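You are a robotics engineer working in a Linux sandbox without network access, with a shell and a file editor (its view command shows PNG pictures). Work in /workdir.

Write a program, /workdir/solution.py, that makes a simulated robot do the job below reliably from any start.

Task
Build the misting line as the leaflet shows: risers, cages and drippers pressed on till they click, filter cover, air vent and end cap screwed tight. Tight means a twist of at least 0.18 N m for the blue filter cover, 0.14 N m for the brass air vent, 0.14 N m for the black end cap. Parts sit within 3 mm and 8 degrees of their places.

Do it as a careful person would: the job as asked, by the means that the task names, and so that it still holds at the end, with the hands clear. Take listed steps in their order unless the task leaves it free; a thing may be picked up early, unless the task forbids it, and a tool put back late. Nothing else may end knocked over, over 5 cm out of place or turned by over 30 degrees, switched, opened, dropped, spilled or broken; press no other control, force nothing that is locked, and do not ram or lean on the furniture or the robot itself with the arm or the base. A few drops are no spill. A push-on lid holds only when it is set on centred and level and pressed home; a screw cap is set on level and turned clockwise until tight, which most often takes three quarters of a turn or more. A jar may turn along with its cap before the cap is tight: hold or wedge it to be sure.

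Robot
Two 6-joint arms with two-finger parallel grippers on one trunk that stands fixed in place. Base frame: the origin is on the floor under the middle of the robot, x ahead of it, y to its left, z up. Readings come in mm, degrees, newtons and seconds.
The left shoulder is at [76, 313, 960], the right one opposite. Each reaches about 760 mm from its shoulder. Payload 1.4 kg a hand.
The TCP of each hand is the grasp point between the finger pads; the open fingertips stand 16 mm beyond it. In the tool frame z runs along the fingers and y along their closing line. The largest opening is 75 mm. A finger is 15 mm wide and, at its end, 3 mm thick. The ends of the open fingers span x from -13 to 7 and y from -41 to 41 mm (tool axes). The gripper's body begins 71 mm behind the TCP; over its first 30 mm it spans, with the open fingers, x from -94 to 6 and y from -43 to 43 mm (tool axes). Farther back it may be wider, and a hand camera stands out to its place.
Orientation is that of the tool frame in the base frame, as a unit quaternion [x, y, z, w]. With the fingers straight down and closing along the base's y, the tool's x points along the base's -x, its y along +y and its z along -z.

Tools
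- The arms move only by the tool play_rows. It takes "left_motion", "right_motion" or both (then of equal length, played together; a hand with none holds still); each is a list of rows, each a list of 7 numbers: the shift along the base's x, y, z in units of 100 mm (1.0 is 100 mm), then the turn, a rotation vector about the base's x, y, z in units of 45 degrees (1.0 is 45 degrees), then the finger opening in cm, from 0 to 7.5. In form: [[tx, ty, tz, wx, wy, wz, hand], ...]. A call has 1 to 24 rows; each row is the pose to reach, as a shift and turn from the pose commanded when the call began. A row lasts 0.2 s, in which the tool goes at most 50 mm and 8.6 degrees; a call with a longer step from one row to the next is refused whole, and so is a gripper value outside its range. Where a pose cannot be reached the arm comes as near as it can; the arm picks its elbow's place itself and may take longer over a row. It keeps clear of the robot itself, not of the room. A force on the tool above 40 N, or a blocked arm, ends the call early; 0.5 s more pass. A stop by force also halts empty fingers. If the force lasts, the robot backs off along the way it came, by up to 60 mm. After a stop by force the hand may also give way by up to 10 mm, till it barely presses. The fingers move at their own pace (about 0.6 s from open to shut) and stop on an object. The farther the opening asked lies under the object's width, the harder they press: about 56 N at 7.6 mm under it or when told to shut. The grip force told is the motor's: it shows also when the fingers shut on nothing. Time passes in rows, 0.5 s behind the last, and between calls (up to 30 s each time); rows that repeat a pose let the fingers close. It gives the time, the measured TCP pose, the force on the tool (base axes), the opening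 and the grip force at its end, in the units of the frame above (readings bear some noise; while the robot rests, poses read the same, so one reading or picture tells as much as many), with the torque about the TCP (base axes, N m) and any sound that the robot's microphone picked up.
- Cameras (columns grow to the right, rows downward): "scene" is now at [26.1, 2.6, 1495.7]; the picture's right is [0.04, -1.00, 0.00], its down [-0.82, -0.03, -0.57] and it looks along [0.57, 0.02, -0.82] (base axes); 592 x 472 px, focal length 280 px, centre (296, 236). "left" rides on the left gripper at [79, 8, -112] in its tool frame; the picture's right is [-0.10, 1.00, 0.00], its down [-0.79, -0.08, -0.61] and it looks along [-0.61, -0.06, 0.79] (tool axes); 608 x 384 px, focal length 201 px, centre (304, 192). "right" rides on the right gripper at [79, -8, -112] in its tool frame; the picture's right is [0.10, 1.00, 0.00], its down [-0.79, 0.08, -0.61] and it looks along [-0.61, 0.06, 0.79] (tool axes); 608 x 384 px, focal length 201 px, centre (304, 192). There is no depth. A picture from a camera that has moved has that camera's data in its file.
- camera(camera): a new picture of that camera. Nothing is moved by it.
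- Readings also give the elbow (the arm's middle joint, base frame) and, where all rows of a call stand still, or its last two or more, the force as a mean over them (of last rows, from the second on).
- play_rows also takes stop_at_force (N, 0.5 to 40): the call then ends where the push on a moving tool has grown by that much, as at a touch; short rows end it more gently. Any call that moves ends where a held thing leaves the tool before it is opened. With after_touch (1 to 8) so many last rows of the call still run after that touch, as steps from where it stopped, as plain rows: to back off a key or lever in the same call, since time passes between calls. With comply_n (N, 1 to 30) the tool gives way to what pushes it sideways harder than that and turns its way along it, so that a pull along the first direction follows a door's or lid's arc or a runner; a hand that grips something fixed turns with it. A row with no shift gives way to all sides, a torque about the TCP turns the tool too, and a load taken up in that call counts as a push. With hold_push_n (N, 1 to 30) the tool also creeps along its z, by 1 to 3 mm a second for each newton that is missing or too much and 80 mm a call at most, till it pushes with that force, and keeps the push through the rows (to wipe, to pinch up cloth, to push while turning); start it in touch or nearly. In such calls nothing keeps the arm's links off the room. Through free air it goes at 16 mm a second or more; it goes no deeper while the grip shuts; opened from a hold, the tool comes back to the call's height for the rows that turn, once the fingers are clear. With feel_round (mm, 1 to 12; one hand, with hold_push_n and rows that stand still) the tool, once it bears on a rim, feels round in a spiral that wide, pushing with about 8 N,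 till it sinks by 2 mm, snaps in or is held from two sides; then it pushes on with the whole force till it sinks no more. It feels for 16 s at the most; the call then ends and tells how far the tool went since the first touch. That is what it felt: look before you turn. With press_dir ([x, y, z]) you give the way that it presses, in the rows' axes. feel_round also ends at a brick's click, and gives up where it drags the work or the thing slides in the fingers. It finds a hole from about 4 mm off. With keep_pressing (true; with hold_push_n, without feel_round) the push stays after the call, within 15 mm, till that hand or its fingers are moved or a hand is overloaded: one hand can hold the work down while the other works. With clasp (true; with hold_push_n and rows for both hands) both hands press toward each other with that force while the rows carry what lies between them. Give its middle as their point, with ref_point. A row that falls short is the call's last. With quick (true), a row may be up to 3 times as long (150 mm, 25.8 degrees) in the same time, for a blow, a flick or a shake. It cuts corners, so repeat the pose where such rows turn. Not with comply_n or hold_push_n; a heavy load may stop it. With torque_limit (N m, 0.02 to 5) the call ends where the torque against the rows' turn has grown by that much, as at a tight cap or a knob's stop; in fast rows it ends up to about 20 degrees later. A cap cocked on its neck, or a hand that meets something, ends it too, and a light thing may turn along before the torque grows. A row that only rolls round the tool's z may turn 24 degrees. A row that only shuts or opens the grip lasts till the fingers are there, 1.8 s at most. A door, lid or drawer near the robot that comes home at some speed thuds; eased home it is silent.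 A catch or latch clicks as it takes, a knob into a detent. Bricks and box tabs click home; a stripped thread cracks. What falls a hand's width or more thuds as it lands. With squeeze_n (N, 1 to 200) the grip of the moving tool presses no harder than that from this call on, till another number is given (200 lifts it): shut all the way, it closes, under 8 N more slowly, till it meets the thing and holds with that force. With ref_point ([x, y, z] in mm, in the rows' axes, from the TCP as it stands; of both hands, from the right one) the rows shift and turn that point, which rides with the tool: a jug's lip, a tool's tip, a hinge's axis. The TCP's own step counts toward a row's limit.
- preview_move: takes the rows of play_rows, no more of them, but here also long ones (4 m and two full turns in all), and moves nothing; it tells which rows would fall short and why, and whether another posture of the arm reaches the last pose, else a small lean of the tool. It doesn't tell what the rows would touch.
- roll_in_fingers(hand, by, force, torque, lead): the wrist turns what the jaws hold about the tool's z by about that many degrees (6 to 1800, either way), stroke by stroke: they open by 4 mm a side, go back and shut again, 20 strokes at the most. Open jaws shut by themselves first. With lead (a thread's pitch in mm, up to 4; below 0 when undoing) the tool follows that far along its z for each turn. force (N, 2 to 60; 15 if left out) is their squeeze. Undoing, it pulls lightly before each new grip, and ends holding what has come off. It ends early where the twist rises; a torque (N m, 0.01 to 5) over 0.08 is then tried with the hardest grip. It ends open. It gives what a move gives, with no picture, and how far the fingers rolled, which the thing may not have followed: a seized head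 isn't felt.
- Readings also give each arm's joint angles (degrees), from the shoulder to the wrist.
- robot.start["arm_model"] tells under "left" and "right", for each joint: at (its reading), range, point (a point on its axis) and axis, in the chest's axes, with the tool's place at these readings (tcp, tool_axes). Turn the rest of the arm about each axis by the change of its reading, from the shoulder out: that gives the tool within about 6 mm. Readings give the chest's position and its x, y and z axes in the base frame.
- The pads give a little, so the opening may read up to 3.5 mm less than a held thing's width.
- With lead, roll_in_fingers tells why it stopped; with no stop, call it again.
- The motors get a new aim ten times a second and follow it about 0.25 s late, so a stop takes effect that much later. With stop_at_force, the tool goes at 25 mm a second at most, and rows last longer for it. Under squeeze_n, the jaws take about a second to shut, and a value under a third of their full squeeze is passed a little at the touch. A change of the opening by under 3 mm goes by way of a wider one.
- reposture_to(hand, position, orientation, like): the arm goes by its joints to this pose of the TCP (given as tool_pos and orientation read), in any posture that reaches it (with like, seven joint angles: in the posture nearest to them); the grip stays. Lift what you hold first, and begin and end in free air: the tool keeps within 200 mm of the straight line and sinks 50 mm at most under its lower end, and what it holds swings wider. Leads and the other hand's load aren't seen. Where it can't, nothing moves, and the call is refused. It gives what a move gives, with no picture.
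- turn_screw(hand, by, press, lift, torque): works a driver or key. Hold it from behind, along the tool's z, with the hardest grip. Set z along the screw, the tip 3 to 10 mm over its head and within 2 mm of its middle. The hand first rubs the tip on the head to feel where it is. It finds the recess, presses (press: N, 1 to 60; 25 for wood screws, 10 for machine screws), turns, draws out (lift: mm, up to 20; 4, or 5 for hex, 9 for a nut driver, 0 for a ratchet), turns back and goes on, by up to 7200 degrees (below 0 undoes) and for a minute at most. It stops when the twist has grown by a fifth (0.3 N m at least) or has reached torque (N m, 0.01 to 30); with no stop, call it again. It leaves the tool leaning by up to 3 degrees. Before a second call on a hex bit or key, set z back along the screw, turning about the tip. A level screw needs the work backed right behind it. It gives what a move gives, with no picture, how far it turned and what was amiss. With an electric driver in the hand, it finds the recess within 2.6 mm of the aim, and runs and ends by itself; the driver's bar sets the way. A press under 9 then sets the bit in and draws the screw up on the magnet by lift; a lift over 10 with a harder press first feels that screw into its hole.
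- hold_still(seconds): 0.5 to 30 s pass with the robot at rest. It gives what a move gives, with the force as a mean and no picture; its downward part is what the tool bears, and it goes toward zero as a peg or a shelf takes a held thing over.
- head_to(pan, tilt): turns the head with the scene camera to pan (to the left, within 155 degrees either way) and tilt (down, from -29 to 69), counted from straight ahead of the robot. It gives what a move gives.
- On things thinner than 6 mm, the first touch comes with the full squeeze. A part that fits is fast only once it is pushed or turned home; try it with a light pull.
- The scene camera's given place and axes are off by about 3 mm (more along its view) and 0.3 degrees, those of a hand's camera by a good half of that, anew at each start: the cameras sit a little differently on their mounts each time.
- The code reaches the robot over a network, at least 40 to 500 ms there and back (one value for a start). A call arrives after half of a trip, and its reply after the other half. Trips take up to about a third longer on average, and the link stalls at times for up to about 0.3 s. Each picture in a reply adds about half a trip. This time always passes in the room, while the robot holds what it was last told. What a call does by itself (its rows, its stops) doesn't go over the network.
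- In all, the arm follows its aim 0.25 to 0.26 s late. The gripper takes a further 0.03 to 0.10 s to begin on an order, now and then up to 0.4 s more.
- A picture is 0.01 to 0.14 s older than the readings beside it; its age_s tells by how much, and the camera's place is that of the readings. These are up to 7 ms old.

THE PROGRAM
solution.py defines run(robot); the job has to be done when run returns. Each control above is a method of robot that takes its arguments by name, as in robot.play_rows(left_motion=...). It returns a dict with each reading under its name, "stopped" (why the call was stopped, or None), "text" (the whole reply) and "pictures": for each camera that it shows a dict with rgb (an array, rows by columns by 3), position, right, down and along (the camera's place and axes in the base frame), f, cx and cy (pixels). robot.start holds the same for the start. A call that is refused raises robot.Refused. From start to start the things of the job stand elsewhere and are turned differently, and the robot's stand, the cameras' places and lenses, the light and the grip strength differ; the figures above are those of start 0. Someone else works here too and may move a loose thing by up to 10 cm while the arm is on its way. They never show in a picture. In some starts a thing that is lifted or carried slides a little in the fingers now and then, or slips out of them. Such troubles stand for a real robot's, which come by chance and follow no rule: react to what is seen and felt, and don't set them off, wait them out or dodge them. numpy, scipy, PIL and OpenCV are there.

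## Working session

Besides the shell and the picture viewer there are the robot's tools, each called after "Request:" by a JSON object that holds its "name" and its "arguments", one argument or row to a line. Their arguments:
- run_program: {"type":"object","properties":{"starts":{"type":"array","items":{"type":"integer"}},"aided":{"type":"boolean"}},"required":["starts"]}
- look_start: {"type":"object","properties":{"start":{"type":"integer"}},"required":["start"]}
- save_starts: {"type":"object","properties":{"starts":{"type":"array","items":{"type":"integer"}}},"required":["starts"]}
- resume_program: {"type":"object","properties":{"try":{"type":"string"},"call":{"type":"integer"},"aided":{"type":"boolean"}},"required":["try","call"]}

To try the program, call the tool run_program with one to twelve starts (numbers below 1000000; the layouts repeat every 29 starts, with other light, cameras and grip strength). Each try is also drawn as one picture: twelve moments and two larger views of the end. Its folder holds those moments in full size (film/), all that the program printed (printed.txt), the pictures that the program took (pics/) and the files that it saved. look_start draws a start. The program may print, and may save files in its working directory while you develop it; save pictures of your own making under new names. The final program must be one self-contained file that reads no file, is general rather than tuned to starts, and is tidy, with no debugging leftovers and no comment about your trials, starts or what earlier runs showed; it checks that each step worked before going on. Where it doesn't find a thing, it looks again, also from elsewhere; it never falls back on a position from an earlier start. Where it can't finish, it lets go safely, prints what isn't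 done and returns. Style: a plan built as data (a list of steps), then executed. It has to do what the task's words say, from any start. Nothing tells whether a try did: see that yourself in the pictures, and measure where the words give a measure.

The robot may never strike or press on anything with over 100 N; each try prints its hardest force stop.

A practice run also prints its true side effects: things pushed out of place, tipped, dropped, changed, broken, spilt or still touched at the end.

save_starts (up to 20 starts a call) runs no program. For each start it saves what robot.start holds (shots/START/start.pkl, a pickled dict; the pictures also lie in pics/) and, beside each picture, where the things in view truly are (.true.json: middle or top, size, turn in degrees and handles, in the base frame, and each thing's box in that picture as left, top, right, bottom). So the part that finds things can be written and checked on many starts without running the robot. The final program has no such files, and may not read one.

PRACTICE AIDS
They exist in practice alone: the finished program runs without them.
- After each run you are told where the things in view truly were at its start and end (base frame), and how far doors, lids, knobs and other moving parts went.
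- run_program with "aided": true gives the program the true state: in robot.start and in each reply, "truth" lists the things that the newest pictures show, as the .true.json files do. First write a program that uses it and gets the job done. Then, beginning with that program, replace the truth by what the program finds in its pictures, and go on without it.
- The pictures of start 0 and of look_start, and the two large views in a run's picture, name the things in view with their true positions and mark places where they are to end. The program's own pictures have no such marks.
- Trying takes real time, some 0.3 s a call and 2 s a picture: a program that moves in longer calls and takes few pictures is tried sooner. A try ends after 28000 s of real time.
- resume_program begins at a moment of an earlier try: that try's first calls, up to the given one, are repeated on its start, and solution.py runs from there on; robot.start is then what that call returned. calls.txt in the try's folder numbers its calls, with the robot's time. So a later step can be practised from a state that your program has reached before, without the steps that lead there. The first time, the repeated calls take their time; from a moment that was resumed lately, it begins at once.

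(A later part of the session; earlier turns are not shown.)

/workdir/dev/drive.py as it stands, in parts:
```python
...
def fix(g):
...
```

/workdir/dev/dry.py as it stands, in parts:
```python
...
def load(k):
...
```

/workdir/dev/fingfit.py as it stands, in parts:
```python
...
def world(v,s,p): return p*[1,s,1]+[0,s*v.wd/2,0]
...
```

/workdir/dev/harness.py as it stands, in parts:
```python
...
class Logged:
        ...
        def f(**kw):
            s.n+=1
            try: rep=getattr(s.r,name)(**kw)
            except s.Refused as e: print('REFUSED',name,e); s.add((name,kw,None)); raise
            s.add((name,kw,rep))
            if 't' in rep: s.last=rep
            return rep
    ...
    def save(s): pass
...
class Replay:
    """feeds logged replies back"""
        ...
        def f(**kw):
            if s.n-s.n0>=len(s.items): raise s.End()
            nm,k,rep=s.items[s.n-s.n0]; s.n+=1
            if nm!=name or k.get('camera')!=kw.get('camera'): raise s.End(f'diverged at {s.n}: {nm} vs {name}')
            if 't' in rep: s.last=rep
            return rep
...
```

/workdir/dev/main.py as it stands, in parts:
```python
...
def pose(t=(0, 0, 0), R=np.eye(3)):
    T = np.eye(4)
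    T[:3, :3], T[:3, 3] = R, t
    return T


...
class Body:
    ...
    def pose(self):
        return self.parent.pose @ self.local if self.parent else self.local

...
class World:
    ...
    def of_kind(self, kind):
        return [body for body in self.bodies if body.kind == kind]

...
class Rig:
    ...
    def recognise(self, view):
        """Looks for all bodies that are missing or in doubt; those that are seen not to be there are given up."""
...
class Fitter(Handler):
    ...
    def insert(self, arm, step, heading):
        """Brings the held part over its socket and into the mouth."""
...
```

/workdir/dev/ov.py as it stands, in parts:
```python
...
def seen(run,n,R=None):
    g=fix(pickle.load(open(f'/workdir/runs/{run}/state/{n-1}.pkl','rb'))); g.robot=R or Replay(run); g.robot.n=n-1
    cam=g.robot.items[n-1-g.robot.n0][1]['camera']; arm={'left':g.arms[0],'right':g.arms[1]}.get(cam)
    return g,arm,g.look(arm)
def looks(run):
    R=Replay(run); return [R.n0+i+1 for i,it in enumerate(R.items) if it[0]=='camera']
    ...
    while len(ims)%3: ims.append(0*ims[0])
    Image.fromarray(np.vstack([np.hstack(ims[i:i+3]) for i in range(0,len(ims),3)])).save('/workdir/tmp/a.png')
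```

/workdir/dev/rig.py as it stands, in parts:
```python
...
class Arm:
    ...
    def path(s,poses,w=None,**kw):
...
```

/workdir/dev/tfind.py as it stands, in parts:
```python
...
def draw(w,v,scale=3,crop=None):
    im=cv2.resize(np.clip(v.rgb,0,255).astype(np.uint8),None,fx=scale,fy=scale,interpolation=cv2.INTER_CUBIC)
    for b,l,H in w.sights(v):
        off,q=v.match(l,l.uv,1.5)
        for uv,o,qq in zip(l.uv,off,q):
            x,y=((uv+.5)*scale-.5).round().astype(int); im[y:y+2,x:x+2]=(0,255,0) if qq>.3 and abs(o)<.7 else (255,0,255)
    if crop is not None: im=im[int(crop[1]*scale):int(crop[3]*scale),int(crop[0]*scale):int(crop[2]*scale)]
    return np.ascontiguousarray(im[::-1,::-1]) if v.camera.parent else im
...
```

Request:
{"name": "run_program", "arguments": {
  "starts": [5017,5018,5020,5022,5023,5024,5025,5027,5029,5030,5032,5035]
}}

```text
start 5017: the program ran to its end; ended at 2086 s after 1054 calls; force stops 0; side effects: none; picture: runs/048_start5017/film.png
truly, at the start (base frame, mm): orange nozzle middle [513.0, -68.0, 768.0], turned -105.0 degrees; white spinner middle [406.0, 112.0, 745.0], turned -91.0 degrees; orange nozzle middle [502.0, -110.0, 768.0], turned -105.0 degrees; white spinner middle [388.0, 33.0, 745.0], turned -104.0 degrees; orange nozzle middle [491.0, -151.0, 768.0], turned -105.0 degrees; white spinner middle [430.0, 24.0, 745.0], turned -83.0 degrees; filter screen middle [544.0, 381.0, 775.0], turned -108.0 degrees; rubber seal middle [475.0, 265.0, 758.0], turned -81.0 degrees; green riser middle [495.0, 96.0, 790.0], turned -98.0 degrees; grey cage middle [418.0, -250.0, 761.0], turned -77.0 degrees; yellow riser middle [508.0, 186.0, 790.0], turned -98.0 degrees; grey cage middle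 [585.0, -282.0, 761.0], turned -56.0 degrees; blue riser middle [502.0, 141.0, 790.0], turned -98.0 degrees; grey cage middle [664.0, -252.0, 761.0], turned -77.0 degrees; red dripper middle [489.0, 52.0, 764.0], turned -98.0 degrees; red dripper middle [482.0, 7.0, 764.0], turned -98.0 degrees
truly, at the end (base frame, mm): orange nozzle middle [625.0, -20.0, 881.0], turned -106.0 degrees; white spinner middle [626.0, -19.0, 892.0], turned -115.0 degrees; orange nozzle middle [626.0, 39.0, 881.0], turned -89.0 degrees; white spinner middle [626.0, 100.0, 892.0], turned -84.0 degrees; orange nozzle middle [626.0, 100.0, 881.0], turned -79.0 degrees; white spinner middle [626.0, 39.0, 892.0], turned -71.0 degrees; rubber seal middle [625.0, 229.0, 797.0], turned -84.0 degrees; green riser middle [625.0, 100.0, 833.0], turned -94.0 degrees; grey cage middle [625.0, 100.0, 888.0], turned -39.0 degrees; yellow riser middle [625.0, 40.0, 833.0], turned -109.0 degrees; grey cage middle [625.0, 40.0, 888.0], turned -29.0 degrees; blue riser middle [625.0, -20.0, 833.0], turned -115.0 degrees; grey cage middle [625.0, -20.0, 888.0], turned -54.0 degrees; red dripper middle [625.0, -115.0, 807.0], turned -159.0 degrees; red dripper middle [625.0, -73.0, 807.0], turned -113.0 degrees; blue filter cover middle [625.0, 230.0, 839.0], turned -128.0 degrees

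start 5018: the program ran to its end; ended at 2157 s after 1064 calls; force stops 0; side effects: none; picture: runs/048_start5018/film.png
truly, at the start (base frame, mm): orange nozzle middle [552.0, -110.0, 768.0], turned -116.0 degrees; white spinner middle [414.0, 91.0, 745.0], turned -78.0 degrees; orange nozzle middle [533.0, -148.0, 768.0], turned -116.0 degrees; white spinner middle [406.0, 160.0, 745.0], turned -116.0 degrees; orange nozzle middle [514.0, -187.0, 768.0], turned -116.0 degrees; white spinner middle [432.0, 12.0, 745.0], turned -95.0 degrees; filter screen middle [489.0, 341.0, 775.0], turned -86.0 degrees; rubber seal middle [513.0, 277.0, 758.0], turned -88.0 degrees; green riser middle [496.0, 82.0, 790.0], turned -99.0 degrees; grey cage middle [415.0, -183.0, 761.0], turned -106.0 degrees; yellow riser middle [509.0, 171.0, 790.0], turned -99.0 degrees; grey cage middle [599.0, -278.0, 761.0], turned -65.0 degrees; blue riser middle [502.0, 126.0, 790.0], turned -99.0 degrees; grey cage middle [711.0, -186.0, 761.0], turned -68.0 degrees; red dripper middle [489.0, 37.0, 764.0], turned -99.0 degrees; red dripper middle [482.0, -7.0, 764.0], turned -99.0 degrees
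truly, at the end (base frame, mm): orange nozzle middle [626.0, 100.0, 881.0], turned -96.0 degrees; white spinner middle [626.0, -20.0, 892.0], turned -100.0 degrees; orange nozzle middle [626.0, 40.0, 881.0], turned -94.0 degrees; white spinner middle [626.0, 40.0, 892.0], turned -117.0 degrees; orange nozzle middle [625.0, -20.0, 881.0], turned -102.0 degrees; white spinner middle [626.0, 100.0, 892.0], turned -78.0 degrees; rubber seal middle [624.0, 230.0, 797.0], turned -118.0 degrees; green riser middle [625.0, 100.0, 833.0], turned -92.0 degrees; grey cage middle [625.0, 100.0, 888.0], turned -72.0 degrees; yellow riser middle [625.0, 40.0, 833.0], turned -106.0 degrees; grey cage middle [625.0, 40.0, 888.0], turned -36.0 degrees; blue riser middle [625.0, -20.0, 833.0], turned -115.0 degrees; grey cage middle [625.0, -20.0, 888.0], turned -39.0 degrees; red dripper middle [625.0, -115.0, 807.0], turned -126.0 degrees; red dripper middle [625.0, -73.0, 807.0], turned -111.0 degrees; blue filter cover middle [625.0, 230.0, 839.0], turned -143.0 degrees

start 5020: the program ran to its end; ended at 2181 s after 1033 calls; force stops 0; side effects: none; picture: runs/048_start5020/film.png
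truly, at the start (base frame, mm): orange nozzle middle [511.0, -164.0, 768.0], turned -94.0 degrees; white spinner middle [406.0, 21.0, 745.0], turned -91.0 degrees; orange nozzle middle [507.0, -207.0, 768.0], turned -94.0 degrees; white spinner middle [430.0, -28.0, 745.0], turned -93.0 degrees; orange nozzle middle [504.0, -250.0, 768.0], turned -94.0 degrees; white spinner middle [426.0, -73.0, 745.0], turned -111.0 degrees; filter screen middle [644.0, 332.0, 775.0], turned -53.0 degrees; rubber seal middle [549.0, 218.0, 758.0], turned -91.0 degrees; green riser middle [512.0, 49.0, 790.0], turned -102.0 degrees; grey cage middle [426.0, -194.0, 761.0], turned -64.0 degrees; yellow riser middle [531.0, 137.0, 790.0], turned -102.0 degrees; grey cage middle [704.0, -270.0, 761.0], turned -100.0 degrees; blue riser middle [522.0, 93.0, 790.0], turned -102.0 degrees; grey cage middle [528.0, -317.0, 761.0], turned -79.0 degrees; red dripper middle [503.0, 5.0, 764.0], turned -102.0 degrees; red dripper middle [494.0, -39.0, 764.0], turned -102.0 degrees
truly, at the end (base frame, mm): orange nozzle middle [625.0, 50.0, 881.0], turned -73.0 degrees; white spinner middle [626.0, 50.0, 892.0], turned -76.0 degrees; orange nozzle middle [625.0, -71.0, 881.0], turned -85.0 degrees; white spinner middle [626.0, -71.0, 892.0], turned -107.0 degrees; orange nozzle middle [625.0, -10.0, 881.0], turned -74.0 degrees; white spinner middle [626.0, -10.0, 892.0], turned -116.0 degrees; rubber seal middle [624.0, 180.0, 797.0], turned -93.0 degrees; green riser middle [625.0, 50.0, 833.0], turned -97.0 degrees; grey cage middle [625.0, 50.0, 888.0], turned -35.0 degrees; yellow riser middle [625.0, -10.0, 833.0], turned -111.0 degrees; grey cage middle [625.0, -70.0, 888.0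], turned -68.0 degrees; blue riser middle [625.0, -70.0, 833.0], turned -119.0 degrees; grey cage middle [625.0, -10.0, 888.0], turned -50.0 degrees; red dripper middle [625.0, -165.0, 807.0], turned -130.0 degrees; red dripper middle [625.0, -123.0, 807.0], turned -115.0 degrees; blue filter cover middle [625.0, 180.0, 839.0], turned -93.0 degrees
vent: the vent isn't where it was
vent: the vent isn't where it was

start 5022: the program ran to its end; ended at 2181 s after 1065 calls; force stops 0; side effects: none; picture: runs/048_start5022/film.png
truly, at the start (base frame, mm): orange nozzle middle [487.0, -127.0, 768.0], turned -91.0 degrees; white spinner middle [389.0, 110.0, 745.0], turned -88.0 degrees; orange nozzle middle [487.0, -170.0, 768.0], turned -91.0 degrees; white spinner middle [446.0, 127.0, 745.0], turned -79.0 degrees; orange nozzle middle [486.0, -213.0, 768.0], turned -91.0 degrees; white spinner middle [390.0, -23.0, 745.0], turned -65.0 degrees; filter screen middle [551.0, 232.0, 775.0], turned -95.0 degrees; rubber seal middle [459.0, 283.0, 758.0], turned -91.0 degrees; green riser middle [522.0, 72.0, 790.0], turned -94.0 degrees; grey cage middle [454.0, -273.0, 761.0], turned -106.0 degrees; yellow riser middle [527.0, 162.0, 790.0], turned -94.0 degrees; grey cage middle [520.0, -301.0, 761.0], turned -79.0 degrees; blue riser middle [525.0, 117.0, 790.0], turned -94.0 degrees; grey cage middle [694.0, -177.0, 761.0], turned -117.0 degrees; red dripper middle [519.0, 27.0, 764.0], turned -94.0 degrees; red dripper middle [516.0, -18.0, 764.0], turned -94.0 degrees
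truly, at the end (base frame, mm): orange nozzle middle [626.0, 40.0, 881.0], turned -72.0 degrees; white spinner middle [625.0, 41.0, 892.0], turned -85.0 degrees; orange nozzle middle [625.0, 100.0, 881.0], turned -63.0 degrees; white spinner middle [625.0, -20.0, 892.0], turned -100.0 degrees; orange nozzle middle [625.0, -20.0, 881.0], turned -76.0 degrees; white spinner middle [625.0, 99.0, 892.0], turned -40.0 degrees; rubber seal middle [624.0, 230.0, 797.0], turned -95.0 degrees; green riser middle [625.0, 100.0, 833.0], turned -88.0 degrees; grey cage middle [625.0, 100.0, 888.0], turned -70.0 degrees; yellow riser middle [625.0, 40.0, 833.0], turned -102.0 degrees; grey cage middle [625.0, 40.0, 888.0], turned -48.0 degrees; blue riser middle [625.0, -20.0, 833.0], turned -110.0 degrees; grey cage middle [625.0, -20.0, 888.0], turned -96.0 degrees; red dripper middle [625.0, -115.0, 807.0], turned -125.0 degrees; red dripper middle [625.0, -73.0, 807.0], turned -103.0 degrees; blue filter cover middle [625.0, 230.0, 839.0], turned -77.0 degrees

start 5023: the program ran to its end; ended at 2135 s after 980 calls; force stops 0; side effects: none; picture: runs/048_start5023/film.png
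truly, at the start (base frame, mm): orange nozzle middle [490.0, -108.0, 768.0], turned -71.0 degrees; white spinner middle [445.0, 76.0, 745.0], turned -121.0 degrees; orange nozzle middle [504.0, -149.0, 768.0], turned -71.0 degrees; white spinner middle [405.0, 146.0, 745.0], turned -112.0 degrees; orange nozzle middle [518.0, -190.0, 768.0], turned -71.0 degrees; white spinner middle [463.0, 28.0, 745.0], turned -55.0 degrees; filter screen middle [525.0, 233.0, 775.0], turned -82.0 degrees; rubber seal middle [420.0, 232.0, 758.0], turned -93.0 degrees; green riser middle [537.0, 71.0, 790.0], turned -84.0 degrees; grey cage middle [430.0, -251.0, 761.0], turned -85.0 degrees; yellow riser middle [528.0, 161.0, 790.0], turned -84.0 degrees; grey cage middle [591.0, -237.0, 761.0], turned -92.0 degrees; blue riser middle [533.0, 116.0, 790.0], turned -84.0 degrees; grey cage middle [660.0, -304.0, 761.0], turned -71.0 degrees; red dripper middle [542.0, 26.0, 764.0], turned -84.0 degrees; red dripper middle [546.0, -19.0, 764.0], turned -84.0 degrees
truly, at the end (base frame, mm): orange nozzle middle [625.0, 40.0, 881.0], turned -53.0 degrees; white spinner middle [626.0, -21.0, 892.0], turned -138.0 degrees; orange nozzle middle [626.0, 100.0, 881.0], turned -45.0 degrees; white spinner middle [626.0, 39.0, 892.0], turned -112.0 degrees; orange nozzle middle [626.0, -20.0, 881.0], turned -59.0 degrees; white spinner middle [626.0, 100.0, 892.0], turned -40.0 degrees; rubber seal middle [420.0, 232.0, 758.0], turned -93.0 degrees; green riser middle [625.0, 100.0, 833.0], turned -79.0 degrees; grey cage middle [625.0, 100.0, 888.0], turned -48.0 degrees; yellow riser middle [625.0, 40.0, 833.0], turned -93.0 degrees; grey cage middle [625.0, -20.0, 888.0], turned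 -72.0 degrees; blue riser middle [625.0, -20.0, 833.0], turned -100.0 degrees; grey cage middle [625.0, 40.0, 888.0], turned -40.0 degrees; red dripper middle [625.0, -115.0, 807.0], turned -154.0 degrees; red dripper middle [625.0, -73.0, 807.0], turned -93.0 degrees; blue filter cover middle [625.0, 230.0, 839.0], turned -128.0 degrees
seal: the seal isn't where it was
seal: no way to bring a seal to its place
seal: no way to bring a seal to its place
seal: no way to bring a seal to its place
seal: no way to bring a seal to its place
seal: no way to bring a seal to its place
seal: no way to bring a seal to its place
seal: no way to bring a seal to its place
seal: no way to bring a seal to its place
NOT DONE seal

start 5024: the program ran to its end; ended at 1987 s after 1031 calls; force stops 0; side effects: none; picture: runs/048_start5024/film.png
truly, at the start (base frame, mm): orange nozzle middle [501.0, -75.0, 768.0], turned -82.0 degrees; white spinner middle [426.0, 103.0, 745.0], turned -91.0 degrees; orange nozzle middle [507.0, -118.0, 768.0], turned -82.0 degrees; white spinner middle [392.0, 51.0, 745.0], turned -71.0 degrees; orange nozzle middle [513.0, -160.0, 768.0], turned -82.0 degrees; white spinner middle [412.0, -3.0, 745.0], turned -88.0 degrees; filter screen middle [559.0, 320.0, 775.0], turned -91.0 degrees; rubber seal middle [421.0, 250.0, 758.0], turned -83.0 degrees; green riser middle [527.0, 96.0, 790.0], turned -81.0 degrees; grey cage middle [474.0, -242.0, 761.0], turned -119.0 degrees; yellow riser middle [514.0, 185.0, 790.0], turned -81.0 degrees; grey cage middle [558.0, -272.0, 761.0], turned -88.0 degrees; blue riser middle [521.0, 141.0, 790.0], turned -81.0 degrees; grey cage middle [656.0, -234.0, 761.0], turned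 -114.0 degrees; red dripper middle [534.0, 52.0, 764.0], turned -81.0 degrees; red dripper middle [541.0, 7.0, 764.0], turned -81.0 degrees
truly, at the end (base frame, mm): orange nozzle middle [625.0, -20.0, 881.0], turned -83.0 degrees; white spinner middle [626.0, -20.0, 892.0], turned -113.0 degrees; orange nozzle middle [626.0, 100.0, 881.0], turned -56.0 degrees; white spinner middle [626.0, 40.0, 892.0], turned -58.0 degrees; orange nozzle middle [626.0, 40.0, 881.0], turned -60.0 degrees; white spinner middle [626.0, 100.0, 892.0], turned -67.0 degrees; rubber seal middle [625.0, 230.0, 797.0], turned -82.0 degrees; green riser middle [625.0, 100.0, 833.0], turned -78.0 degrees; grey cage middle [625.0, 100.0, 888.0], turned -85.0 degrees; yellow riser middle [625.0, 40.0, 833.0], turned -93.0 degrees; grey cage middle [625.0, 40.0, 888.0], turned -59.0 degrees; blue riser middle [625.0, -20.0, 833.0], turned -99.0 degrees; grey cage middle [625.0, -20.0, 888.0], turned -95.0 degrees; red dripper middle [625.0, -115.0, 807.0], turned -112.0 degrees; red dripper middle [625.0, -73.0, 807.0], turned -93.0 degrees; blue filter cover middle [625.0, 230.0, 839.0], turned -116.0 degrees

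start 5025: the program ran to its end; ended at 1911 s after 1032 calls; force stops 0; side effects: none; picture: runs/048_start5025/film.png
truly, at the start (base frame, mm): orange nozzle middle [488.0, -52.0, 768.0], turned -92.0 degrees; white spinner middle [430.0, 136.0, 745.0], turned -75.0 degrees; orange nozzle middle [487.0, -95.0, 768.0], turned -92.0 degrees; white spinner middle [390.0, 21.0, 745.0], turned -81.0 degrees; orange nozzle middle [485.0, -138.0, 768.0], turned -92.0 degrees; white spinner middle [423.0, 174.0, 745.0], turned -106.0 degrees; filter screen middle [488.0, 338.0, 775.0], turned -119.0 degrees; rubber seal middle [398.0, 240.0, 758.0], turned -87.0 degrees; green riser middle [499.0, 118.0, 790.0], turned -100.0 degrees; grey cage middle [505.0, -202.0, 761.0], turned -71.0 degrees; yellow riser middle [514.0, 207.0, 790.0], turned -100.0 degrees; grey cage middle [588.0, -202.0, 761.0], turned -80.0 degrees; blue riser middle [507.0, 163.0, 790.0], turned -100.0 degrees; grey cage middle [677.0, -253.0, 761.0], turned -105.0 degrees; red dripper middle [491.0, 74.0, 764.0], turned -100.0 degrees; red dripper middle [484.0, 30.0, 764.0], turned -100.0 degrees
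truly, at the end (base frame, mm): orange nozzle middle [625.0, 30.0, 881.0], turned -82.0 degrees; white spinner middle [626.0, 90.0, 892.0], turned -72.0 degrees; orange nozzle middle [626.0, 90.0, 881.0], turned -71.0 degrees; white spinner middle [626.0, 150.0, 892.0], turned -55.0 degrees; orange nozzle middle [626.0, 150.0, 881.0], turned -62.0 degrees; white spinner middle [625.0, 30.0, 892.0], turned -111.0 degrees; rubber seal middle [624.0, 280.0, 797.0], turned -80.0 degrees; green riser middle [625.0, 150.0, 833.0], turned -93.0 degrees; grey cage middle [625.0, 150.0, 888.0], turned -36.0 degrees; yellow riser middle [625.0, 90.0, 833.0], turned -109.0 degrees; grey cage middle [625.0, 90.0, 888.0], turned -56.0 degrees; blue riser middle [625.0, 30.0, 833.0], turned -108.0 degrees; grey cage middle [625.0, 30.0, 888.0], turned -79.0 degrees; red dripper middle [625.0, -65.0, 807.0], turned -129.0 degrees; red dripper middle [625.0, -23.0, 807.0], turned -112.0 degrees; blue filter cover middle [625.0, 280.0, 839.0], turned -91.0 degrees
vent: the vent has slipped out

start 5027: the program ran to its end; ended at 1882 s after 972 calls; force stops 0; side effects: none; picture: runs/048_start5027/film.png
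truly, at the start (base frame, mm): orange nozzle middle [511.0, -115.0, 768.0], turned -92.0 degrees; white spinner middle [463.0, 10.0, 745.0], turned -51.0 degrees; orange nozzle middle [510.0, -158.0, 768.0], turned -92.0 degrees; white spinner middle [473.0, 80.0, 745.0], turned -72.0 degrees; orange nozzle middle [508.0, -201.0, 768.0], turned -92.0 degrees; white spinner middle [419.0, -58.0, 745.0], turned -119.0 degrees; filter screen middle [545.0, 329.0, 775.0], turned -64.0 degrees; rubber seal middle [435.0, 250.0, 758.0], turned -95.0 degrees; green riser middle [537.0, 95.0, 790.0], turned -96.0 degrees; grey cage middle [415.0, -184.0, 761.0], turned -84.0 degrees; yellow riser middle [546.0, 185.0, 790.0], turned -96.0 degrees; grey cage middle [570.0, -309.0, 761.0], turned -60.0 degrees; blue riser middle [541.0, 140.0, 790.0], turned -96.0 degrees; grey cage middle [744.0, -267.0, 761.0], turned -56.0 degrees; red dripper middle [532.0, 50.0, 764.0], turned -96.0 degrees; red dripper middle [528.0, 5.0, 764.0], turned -96.0 degrees
truly, at the end (base frame, mm): orange nozzle middle [626.0, 100.0, 881.0], turned -70.0 degrees; white spinner middle [626.0, 40.0, 892.0], turned -40.0 degrees; orange nozzle middle [626.0, 40.0, 881.0], turned -70.0 degrees; white spinner middle [626.0, -20.0, 892.0], turned -88.0 degrees; orange nozzle middle [626.0, -20.0, 881.0], turned -76.0 degrees; white spinner middle [626.0, 100.0, 892.0], turned -93.0 degrees; rubber seal middle [625.0, 230.0, 797.0], turned -94.0 degrees; green riser middle [625.0, 100.0, 833.0], turned -92.0 degrees; grey cage middle [625.0, 100.0, 888.0], turned -49.0 degrees; yellow riser middle [625.0, 40.0, 833.0], turned -107.0 degrees; grey cage middle [625.0, 40.0, 888.0], turned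 -29.0 degrees; blue riser middle [625.0, -20.0, 833.0], turned -111.0 degrees; grey cage middle [625.0, -20.0, 888.0], turned -32.0 degrees; red dripper middle [625.0, -115.0, 807.0], turned -120.0 degrees; red dripper middle [625.0, -73.0, 807.0], turned -106.0 degrees; blue filter cover middle [625.0, 230.0, 839.0], turned -124.0 degrees

start 5029: the program ran to its end; ended at 1778 s after 1016 calls; force stops 0; side effects: none; picture: runs/048_start5029/film.png
truly, at the start (base frame, mm): orange nozzle middle [440.0, -168.0, 768.0], turned -60.0 degrees; white spinner middle [344.0, 41.0, 745.0], turned -62.0 degrees; orange nozzle middle [461.0, -205.0, 768.0], turned -60.0 degrees; white spinner middle [359.0, 4.0, 745.0], turned -65.0 degrees; orange nozzle middle [483.0, -242.0, 768.0], turned -60.0 degrees; white spinner middle [422.0, -70.0, 745.0], turned -110.0 degrees; filter screen middle [437.0, 282.0, 775.0], turned -84.0 degrees; rubber seal middle [395.0, 113.0, 758.0], turned -109.0 degrees; green riser middle [491.0, 39.0, 790.0], turned -81.0 degrees; grey cage middle [350.0, -223.0, 761.0], turned -62.0 degrees; yellow riser middle [477.0, 128.0, 790.0], turned -81.0 degrees; grey cage middle [451.0, -344.0, 761.0], turned -97.0 degrees; blue riser middle [484.0, 83.0, 790.0], turned -81.0 degrees; grey cage middle [560.0, -329.0, 761.0], turned -89.0 degrees; red dripper middle [498.0, -6.0, 764.0], turned -81.0 degrees; red dripper middle [505.0, -50.0, 764.0], turned -81.0 degrees
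truly, at the end (base frame, mm): orange nozzle middle [575.0, 50.0, 881.0], turned -35.0 degrees; white spinner middle [576.0, -70.0, 892.0], turned -87.0 degrees; orange nozzle middle [576.0, -70.0, 881.0], turned -49.0 degrees; white spinner middle [576.0, -10.0, 892.0], turned -51.0 degrees; orange nozzle middle [576.0, -10.0, 881.0], turned -41.0 degrees; white spinner middle [576.0, 50.0, 892.0], turned -91.0 degrees; rubber seal middle [575.0, 180.0, 797.0], turned -93.0 degrees; green riser middle [575.0, 50.0, 833.0], turned -76.0 degrees; grey cage middle [575.0, 50.0, 888.0], turned -27.0 degrees; yellow riser middle [575.0, -10.0, 833.0], turned -90.0 degrees; grey cage middle [575.0, -10.0, 888.0], turned -62.0 degrees; blue riser middle [575.0, -70.0, 833.0], turned -100.0 degrees; grey cage middle [575.0, -70.0, 888.0], turned -61.0 degrees; red dripper middle [575.0, -165.0, 807.0], turned -154.0 degrees; red dripper middle [575.0, -123.0, 807.0], turned -90.0 degrees; blue filter cover middle [575.0, 180.0, 839.0], turned -91.0 degrees
vent: the vent has slipped out

start 5030: the program ran to its end; ended at 2133 s after 1149 calls; force stops 0; side effects: none; picture: runs/048_start5030/film.png
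truly, at the start (base frame, mm): orange nozzle middle [497.0, -86.0, 768.0], turned -56.0 degrees; white spinner middle [380.0, 65.0, 745.0], turned -73.0 degrees; orange nozzle middle [521.0, -122.0, 768.0], turned -56.0 degrees; white spinner middle [430.0, 102.0, 745.0], turned -86.0 degrees; orange nozzle middle [545.0, -158.0, 768.0], turned -56.0 degrees; white spinner middle [428.0, -29.0, 745.0], turned -69.0 degrees; filter screen middle [534.0, 362.0, 775.0], turned -89.0 degrees; rubber seal middle [486.0, 278.0, 758.0], turned -83.0 degrees; green riser middle [503.0, 85.0, 790.0], turned -104.0 degrees; grey cage middle [503.0, -288.0, 761.0], turned -82.0 degrees; yellow riser middle [524.0, 172.0, 790.0], turned -104.0 degrees; grey cage middle [722.0, -277.0, 761.0], turned -125.0 degrees; blue riser middle [514.0, 129.0, 790.0], turned -104.0 degrees; grey cage middle [579.0, -229.0, 761.0], turned -89.0 degrees; red dripper middle [492.0, 41.0, 764.0], turned -104.0 degrees; red dripper middle [481.0, -2.0, 764.0], turned -104.0 degrees
truly, at the end (base frame, mm): orange nozzle middle [625.0, 100.0, 881.0], turned -34.0 degrees; white spinner middle [626.0, 101.0, 892.0], turned -56.0 degrees; orange nozzle middle [626.0, 40.0, 881.0], turned -37.0 degrees; orange nozzle middle [626.0, -20.0, 881.0], turned -49.0 degrees; white spinner middle [626.0, 39.0, 892.0], turned -52.0 degrees; rubber seal middle [624.0, 230.0, 797.0], turned -86.0 degrees; green riser middle [625.0, 100.0, 833.0], turned -98.0 degrees; grey cage middle [625.0, 100.0, 888.0], turned -49.0 degrees; yellow riser middle [625.0, 40.0, 833.0], turned -113.0 degrees; grey cage middle [625.0, 40.0, 888.0], turned -94.0 degrees; blue riser middle [625.0, -20.0, 833.0], turned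 -120.0 degrees; grey cage middle [625.0, -20.0, 888.0], turned -70.0 degrees; red dripper middle [625.0, -115.0, 807.0], turned -135.0 degrees; red dripper middle [625.0, -73.0, 807.0], turned -118.0 degrees; blue filter cover middle [625.0, 230.0, 839.0], turned -147.0 degrees; brass air vent middle [625.0, 158.0, 814.0], turned -71.0 degrees

start 5032: the program ran to its end; ended at 2063 s after 1098 calls; force stops 0; side effects: none; picture: runs/048_start5032/film.png
truly, at the start (base frame, mm): orange nozzle middle [530.0, -120.0, 768.0], turned -93.0 degrees; white spinner middle [458.0, 18.0, 745.0], turned -75.0 degrees; orange nozzle middle [528.0, -163.0, 768.0], turned -93.0 degrees; white spinner middle [398.0, 23.0, 745.0], turned -83.0 degrees; orange nozzle middle [525.0, -206.0, 768.0], turned -93.0 degrees; white spinner middle [395.0, 76.0, 745.0], turned -70.0 degrees; filter screen middle [498.0, 313.0, 775.0], turned -68.0 degrees; rubber seal middle [499.0, 248.0, 758.0], turned -100.0 degrees; green riser middle [513.0, 80.0, 790.0], turned -86.0 degrees; grey cage middle [444.0, -187.0, 761.0], turned -116.0 degrees; yellow riser middle [507.0, 170.0, 790.0], turned -86.0 degrees; grey cage middle [519.0, -289.0, 761.0], turned -71.0 degrees; blue riser middle [510.0, 125.0, 790.0], turned -86.0 degrees; grey cage middle [787.0, -171.0, 761.0], turned -117.0 degrees; red dripper middle [516.0, 35.0, 764.0], turned -86.0 degrees; red dripper middle [520.0, -10.0, 764.0], turned -86.0 degrees
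truly, at the end (base frame, mm): orange nozzle middle [625.0, 100.0, 881.0], turned -71.0 degrees; white spinner middle [626.0, -20.0, 892.0], turned -87.0 degrees; orange nozzle middle [626.0, 40.0, 881.0], turned -72.0 degrees; white spinner middle [625.0, 100.0, 892.0], turned -62.0 degrees; orange nozzle middle [626.0, -20.0, 881.0], turned -77.0 degrees; white spinner middle [626.0, 40.0, 892.0], turned -61.0 degrees; rubber seal middle [626.0, 230.0, 797.0], turned -107.0 degrees; green riser middle [625.0, 100.0, 833.0], turned -80.0 degrees; grey cage middle [625.0, 100.0, 888.0], turned -83.0 degrees; yellow riser middle [625.0, 40.0, 833.0], turned -96.0 degrees; grey cage middle [625.0, 40.0, 888.0], turned -43.0 degrees; blue riser middle [625.0, -20.0, 833.0], turned -104.0 degrees; grey cage middle [625.0, -20.0, 888.0], turned -121.0 degrees; red dripper middle [625.0, -115.0, 807.0], turned -117.0 degrees; red dripper middle [625.0, -73.0, 807.0], turned -97.0 degrees; blue filter cover middle [625.0, 230.0, 839.0], turned -120.0 degrees

start 5035: the program ran to its end; ended at 1970 s after 1041 calls; force stops 0; side effects: none; picture: runs/048_start5035/film.png
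truly, at the start (base frame, mm): orange nozzle middle [499.0, -85.0, 768.0], turned -57.0 degrees; white spinner middle [463.0, 79.0, 745.0], turned -59.0 degrees; orange nozzle middle [522.0, -121.0, 768.0], turned -57.0 degrees; white spinner middle [462.0, -17.0, 745.0], turned -108.0 degrees; orange nozzle middle [546.0, -157.0, 768.0], turned -57.0 degrees; white spinner middle [398.0, -16.0, 745.0], turned -111.0 degrees; filter screen middle [545.0, 369.0, 775.0], turned -58.0 degrees; rubber seal middle [519.0, 277.0, 758.0], turned -103.0 degrees; green riser middle [537.0, 100.0, 790.0], turned -100.0 degrees; grey cage middle [472.0, -257.0, 761.0], turned -51.0 degrees; yellow riser middle [552.0, 188.0, 790.0], turned -100.0 degrees; grey cage middle [585.0, -248.0, 761.0], turned -77.0 degrees; blue riser middle [545.0, 144.0, 790.0], turned -100.0 degrees; grey cage middle [672.0, -226.0, 761.0], turned -68.0 degrees; red dripper middle [530.0, 55.0, 764.0], turned -100.0 degrees; red dripper middle [522.0, 11.0, 764.0], turned -100.0 degrees
truly, at the end (base frame, mm): orange nozzle middle [626.0, 40.0, 881.0], turned -40.0 degrees; white spinner middle [626.0, 40.0, 892.0], turned -55.0 degrees; orange nozzle middle [626.0, 100.0, 881.0], turned -34.0 degrees; white spinner middle [626.0, -20.0, 892.0], turned -117.0 degrees; orange nozzle middle [626.0, -20.0, 881.0], turned -46.0 degrees; white spinner middle [626.0, 100.0, 892.0], turned -88.0 degrees; rubber seal middle [625.0, 229.0, 797.0], turned -108.0 degrees; green riser middle [625.0, 100.0, 833.0], turned -97.0 degrees; grey cage middle [625.0, 100.0, 888.0], turned -17.0 degrees; yellow riser middle [625.0, 40.0, 833.0], turned -112.0 degrees; grey cage middle [625.0, 40.0, 888.0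], turned -51.0 degrees; blue riser middle [625.0, -20.0, 833.0], turned -117.0 degrees; grey cage middle [625.0, -20.0, 888.0], turned -60.0 degrees; red dripper middle [625.0, -115.0, 807.0], turned -125.0 degrees; red dripper middle [625.0, -73.0, 807.0], turned -111.0 degrees; blue filter cover middle [625.0, 230.0, 839.0], turned -103.0 degrees
blue riser: the grip on the blue riser is wrong
```

```bash
cd /workdir && head -30 runs/048_start5023/log.txt | cut -c1-200; for s in 5020 5025 5029 5035; do echo == $s; grep -B7 -A6 trouble runs/048_start$s/log.txt | cut -c1-180; done; cat > tmp/q.py <<'E'
import sys; sys.path.insert(0,'/workdir/dev')
from drive import *
import os
run=sys.argv[1]; kinds=sys.argv[2].split(','); a,b=int(sys.argv[3]),int(sys.argv[4])
ns=sorted(int(f[:-4]) for f in os.listdir(f'/workdir/runs/{run}/state'))
prev=None
for n in ns:
    if not a<=n<=b: continue
    g=fix(pickle.load(open(f'/workdir/runs/{run}/state/{n}.pkl','rb')))
    s=' | '.join((f'{b.kind} {np.round(b.pose[:3,3])} az={b.pose[2,2]:.2f} par={getattr(b.parent,"kind",b.parent and "arm")} sure={b.sure} miss={b.misses} sc={b.score and round(b.score,2)}' if b.known else f'{b.kind} unknown fallen={b.fallen}') for k in kinds for b in g.world.of_kind(k))
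    if s!=prev: print(n,s)
    prev=s
E
python3 tmp/q.py 048_start5023 "seal,seal stand" 0 60
```

```text
  [17] survey missing=['seal']
## seal state 17 t=42.8 real=57 cpu=11
  [20] way arm=left cost=0.28 angles=[30.0 -10.9 -7.5] sign=0.50
  [22] hover part=seal:0.17
  [22] trouble step=seal what=the seal isn't where it was
  [32] trouble step=seal what=no way to bring a seal to its place
  [32] trouble step=seal what=no way to bring a seal to its place
  [32] trouble step=seal what=no way to bring a seal to its place
  [32] trouble step=seal what=no way to bring a seal to its place
  [32] trouble step=seal what=no way to bring a seal to its place
  [32] trouble step=seal what=no way to bring a seal to its place
  [32] trouble step=seal what=no way to bring a seal to its place
  [32] trouble step=seal what=no way to bring a seal to its place
## screen state 33 t=100.8 real=141 cpu=37
  [33] way arm=left cost=0.01 angles=[35.0 -8.6 -7.5] sign=0.57
  [35] hover part=screen:0.83 moved=[-0.1 -0.05 0.05]
  [42] around part=screen:0.81 off=[0.18 0.63 -1.6]
  [44] rest off=[0.02 0.7 -0.87] elbow=108.10
  [45] grip width=22.70
  [47] held part=screen:0.85 width=22.70 shift=[0.62 -0.42 0.04 0.23 0.23 -0.16]
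  [50] held part=screen:0.84 width=22.70 shift=[-0 -0.04 -0.12 0.01 -0.11 -0.01]
  [54] held part=screen:0.80 width=22.70 shift=[-0.01 -0.01 -0.06 0 -0.06 -0]
  [59] in aim=[-0.07 -0.29 1.3] nod=[-0.3 -0.39 -5.3] at=[-0.3 -0.39 -5.3] want=[0 0] force=[-0.6 0.5 -0.8] elbow=64.80
  [62] push n=2 at=[-0.25 -0.26 0.03] force=[-1.7 0.4 2.7] part=screen:0.78
  [66] left part=screen:0.84 at=[-0.27 -0.07 -0.34] lean=[0.09 0.46]
## cover state 66 t=153.0 real=213 cpu=39
  [66] way arm=left cost=1.11 angles=[50.0 1.3 -7.5] sign=0.77
  [68] hover part=cover:0.94 moved=[-0.12 -0.05 -0.01]
  [74] around part=cover:0.77 off=[0.84 -0.5 0.49]
  [77] rest off=[-0.83 -0.67 -0.21] elbow=67.00
== 5020
  [350] tighten heading=39.99 torque=[-0.06 0.01 0.25]
  [351] tighten heading=39.08 torque=[0.19 0.1 0.78]
  [351] turn turned=1078.23 part=end cap:0.60 at=[0.46 -0.02 1.3] off=[-1.1 1.8 -2.1] torque=[0.19 0.1 0.78] force=[1.8 -2.4 0.5] w=31.90
  [355] left part=end cap:0.69 at=[0.16 0.18 0.2] lean=[1.1 -1.2]
## vent state 355 t=863.5 real=991 cpu=30
  [355] way arm=left cost=2.76 angles=[45.0 -27.6 5.4] sign=0.71
  [359] hover part=vent:0.00 moved=[-0.02 -0 -0]
  [359] trouble step=vent what=the vent isn't where it was
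  [359] way arm=left cost=2.76 angles=[45.0 -27.6 5.4] sign=0.71
  [362] hover part=vent:0.00
  [362] trouble step=vent what=the vent isn't where it was
  [366] way arm=left cost=2.76 angles=[45.0 -35.8 5.5] sign=0.71
  [368] hover part=vent:0.78 moved=[-0.5 -0.06 -0]
  [374] around part=vent:0.67 off=[0.06 -1.2 -0.67]
  [376] rest off=[-0.16 -0.74 -0.05] elbow=129.80
  [377] grip width=23.20
  [379] held part=vent:0.71 width=23.20 shift=[0.93 -0.16 0.1 -0.04 0.39 0.04]
== 5025
  [347] left part=end cap:0.59 at=[0.12 0.13 0.72] lean=[-0.7 1.8]
## vent state 347 t=767.2 real=940 cpu=32
  [347] way arm=left cost=2.03 angles=[40.0 -31.7 3.2] sign=0.64
  [351] hover part=vent:0.78 moved=[0.03 0.02 -0.02]
  [356] around part=vent:0.76 off=[1.7 -0.58 -0.86]
  [357] rest off=[-0.12 0.08 -0.07] elbow=139.10
  [358] grip width=23.60
  [359] trouble step=vent what=the vent has slipped out
  [359] LOST part=vent:0.76 at=[381.8 101.6 763.0]
  [370] examine spot=[378.5 105.1 752.0] views=3 found=True fit=[0.39 0.84 1.8] foot=[379.9 102.1 739.4] axis=[0.02 -0.02 1.0]
  [376] verify scores=[0.91 0.83 0.79] foot=[379.4 102.4 740.8] axis=[0.01 -0.01 1.0]
  [376] way arm=left cost=2.02 angles=[40.0 -31.7 3.2] sign=0.64
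  [378] hover part=vent:0.79 moved=[0.11 -0.16 -0.04]
  [383] around part=vent:0.73 off=[0.79 -0.27 -1.3]
== 5029
  [373] left part=end cap:0.66 at=[0.2 0.19 -0.24] lean=[-0.09 -1.7]
## vent state 373 t=701.6 real=880 cpu=29
  [373] way arm=right cost=1.85 angles=[55.0 58.3 38.9] sign=0.82
  [376] hover part=vent:0.79 moved=[0.03 0.02 0.03]
  [383] around part=vent:0.72 off=[-0.15 1.8 3.1]
  [387] rest off=[-0.67 -0.4 1.2] elbow=99.50
  [388] grip width=23.60
  [389] trouble step=vent what=the vent has slipped out
  [389] LOST part=vent:0.72 at=[361.2 188.5 770.0]
  [402] examine spot=[360.7 184.6 752.0] views=3 found=True fit=[0.4 0.83 1.8] foot=[361.0 182.5 739.4] axis=[0.02 -0.01 1.0]
  [408] verify scores=[0.88 0.82 0.84] foot=[360.6 182.7 740.4] axis=[0.02 -0.01 1.0]
  [408] way arm=right cost=1.85 angles=[55.0 58.1 38.8] sign=0.82
  [412] hover part=vent:0.79 moved=[0.41 0.25 -0.03]
  [418] around part=vent:0.75 off=[0.66 0.01 0.07]
== 5035
  [641] left part=yellow riser:0.75 at=[-0.12 0.03 0.02] lean=[0.06 -0.03]
## blue riser state 641 t=1348.1 real=1366 cpu=53
  [641] way arm=right cost=0.17 angles=[50.0 42.2 25.8] sign=0.77
  [645] hover part=blue riser:0.89 moved=[-0.19 0.11 0.01]
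  [649] around part=blue riser:0.83 off=[1.8 0.11 -1.0]
  [656] rest off=[0.32 0.33 2.4] elbow=62.60
  [657] grip width=27.60
  [660] trouble step=blue riser what=the grip on the blue riser is wrong heard=snap
  [670] examine spot=[557.0 107.1 752.0] views=3 found=True fit=[0.66 0.99 0.78] foot=[543.9 138.4 745.2] axis=[-0 0 1.0]
  [676] verify scores=[0.64 0.65 0.63] foot=[543.2 138.4 745.9] axis=[0 0 1.0]
  [676] way arm=right cost=0.18 angles=[50.0 42.2 25.8] sign=0.77
  [680] hover part=blue riser:0.88 moved=[0.2 0.49 0.11]
  [686] around part=blue riser:0.81 off=[1.1 -0.41 0.94]
  [693] rest off=[0.28 0.05 -0.85] elbow=61.90
3 seal unknown fallen=False | seal stand unknown fallen=False
5 seal [ 670. -145.  756.] az=1.00 par=seal stand sure=True miss=0 sc=None | seal stand [ 670. -145.  740.] az=1.00 par=None sure=False miss=0 sc=None
9 seal [ 670. -145.  756.] az=1.00 par=seal stand sure=True miss=1 sc=0.23 | seal stand [ 670. -145.  740.] az=1.00 par=None sure=False miss=0 sc=None
12 seal [ 670. -145.  756.] az=1.00 par=seal stand sure=True miss=1 sc=None | seal stand [ 670. -145.  740.] az=1.00 par=None sure=False miss=0 sc=None
14 seal unknown fallen=False | seal stand [ 670. -145.  740.] az=1.00 par=None sure=False miss=0 sc=None
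21 seal [432. 228. 740.] az=1.00 par=None sure=False miss=0 sc=None | seal stand [ 670. -145.  740.] az=1.00 par=None sure=False miss=0 sc=None
25 seal unknown fallen=False | seal stand [ 670. -145.  740.] az=1.00 par=None sure=False miss=0 sc=None
33 seal [ 666. -147.  756.] az=0.99 par=seal stand sure=True miss=0 sc=None | seal stand [ 670. -145.  740.] az=1.00 par=None sure=False miss=0 sc=None
53 seal [ 666. -147.  756.] az=0.99 par=seal stand sure=True miss=1 sc=0.11 | seal stand [ 670. -145.  740.] az=1.00 par=None sure=False miss=1 sc=0.13
```

```bash
cd /workdir/dev && cat > ../tmp/full.py <<'E'
"""full.py RUN n n : full overlays"""
import sys; sys.path.insert(0,'/workdir/dev')
from ov import *
run=sys.argv[1]; R=Replay(run); ims=[]
print(looks(run)[:16])
for n in map(int,sys.argv[2:]):
    g,arm,v=seen(run,n,R); g.recognise(v)
    h,w=v.rgb.shape[:2]
    im=draw(g.world,v,1.3,[0,0,w,h]); im=np.array(im)
    im=cv2.copyMakeBorder(im,0,620-im.shape[0],0,795-im.shape[1],cv2.BORDER_CONSTANT)
    cv2.putText(im,str(n),(3,14),0,.5,(255,255,0)); ims.append(im)
while len(ims)%2: ims.append(0*ims[0])
Image.fromarray(np.vstack([np.hstack(ims[i:i+2]) for i in range(0,len(ims),2)])).save('/workdir/tmp/a.png')
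E
python3 ../tmp/full.py 048_start5023 4 6 10 15; sed -n 1,25p ../runs/048_start5023/calls.txt | cut -c1-80
```

```text
[4, 6, 8, 10, 13, 15, 17, 20, 22, 26, 28, 30, 32, 35, 42, 47]
1 2.9 s play_rows
2 5.1 s play_rows
3 6.6 s head_to
4 6.8 s camera
5 17.4 s play_rows
6 17.7 s camera
7 21.1 s play_rows
8 21.5 s camera
9 24.9 s play_rows
10 25.3 s camera
11 30.5 s play_rows
12 34.7 s play_rows
13 35.1 s camera
14 38.6 s play_rows
15 38.9 s camera
16 42.8 s play_rows
17 43.0 s camera
18 48.6 s play_rows
19 50.0 s head_to
20 50.3 s camera
21 56.0 s play_rows
22 56.3 s camera
23 58.7 s play_rows
24 61.8 s play_rows
25 63.1 s head_to
```

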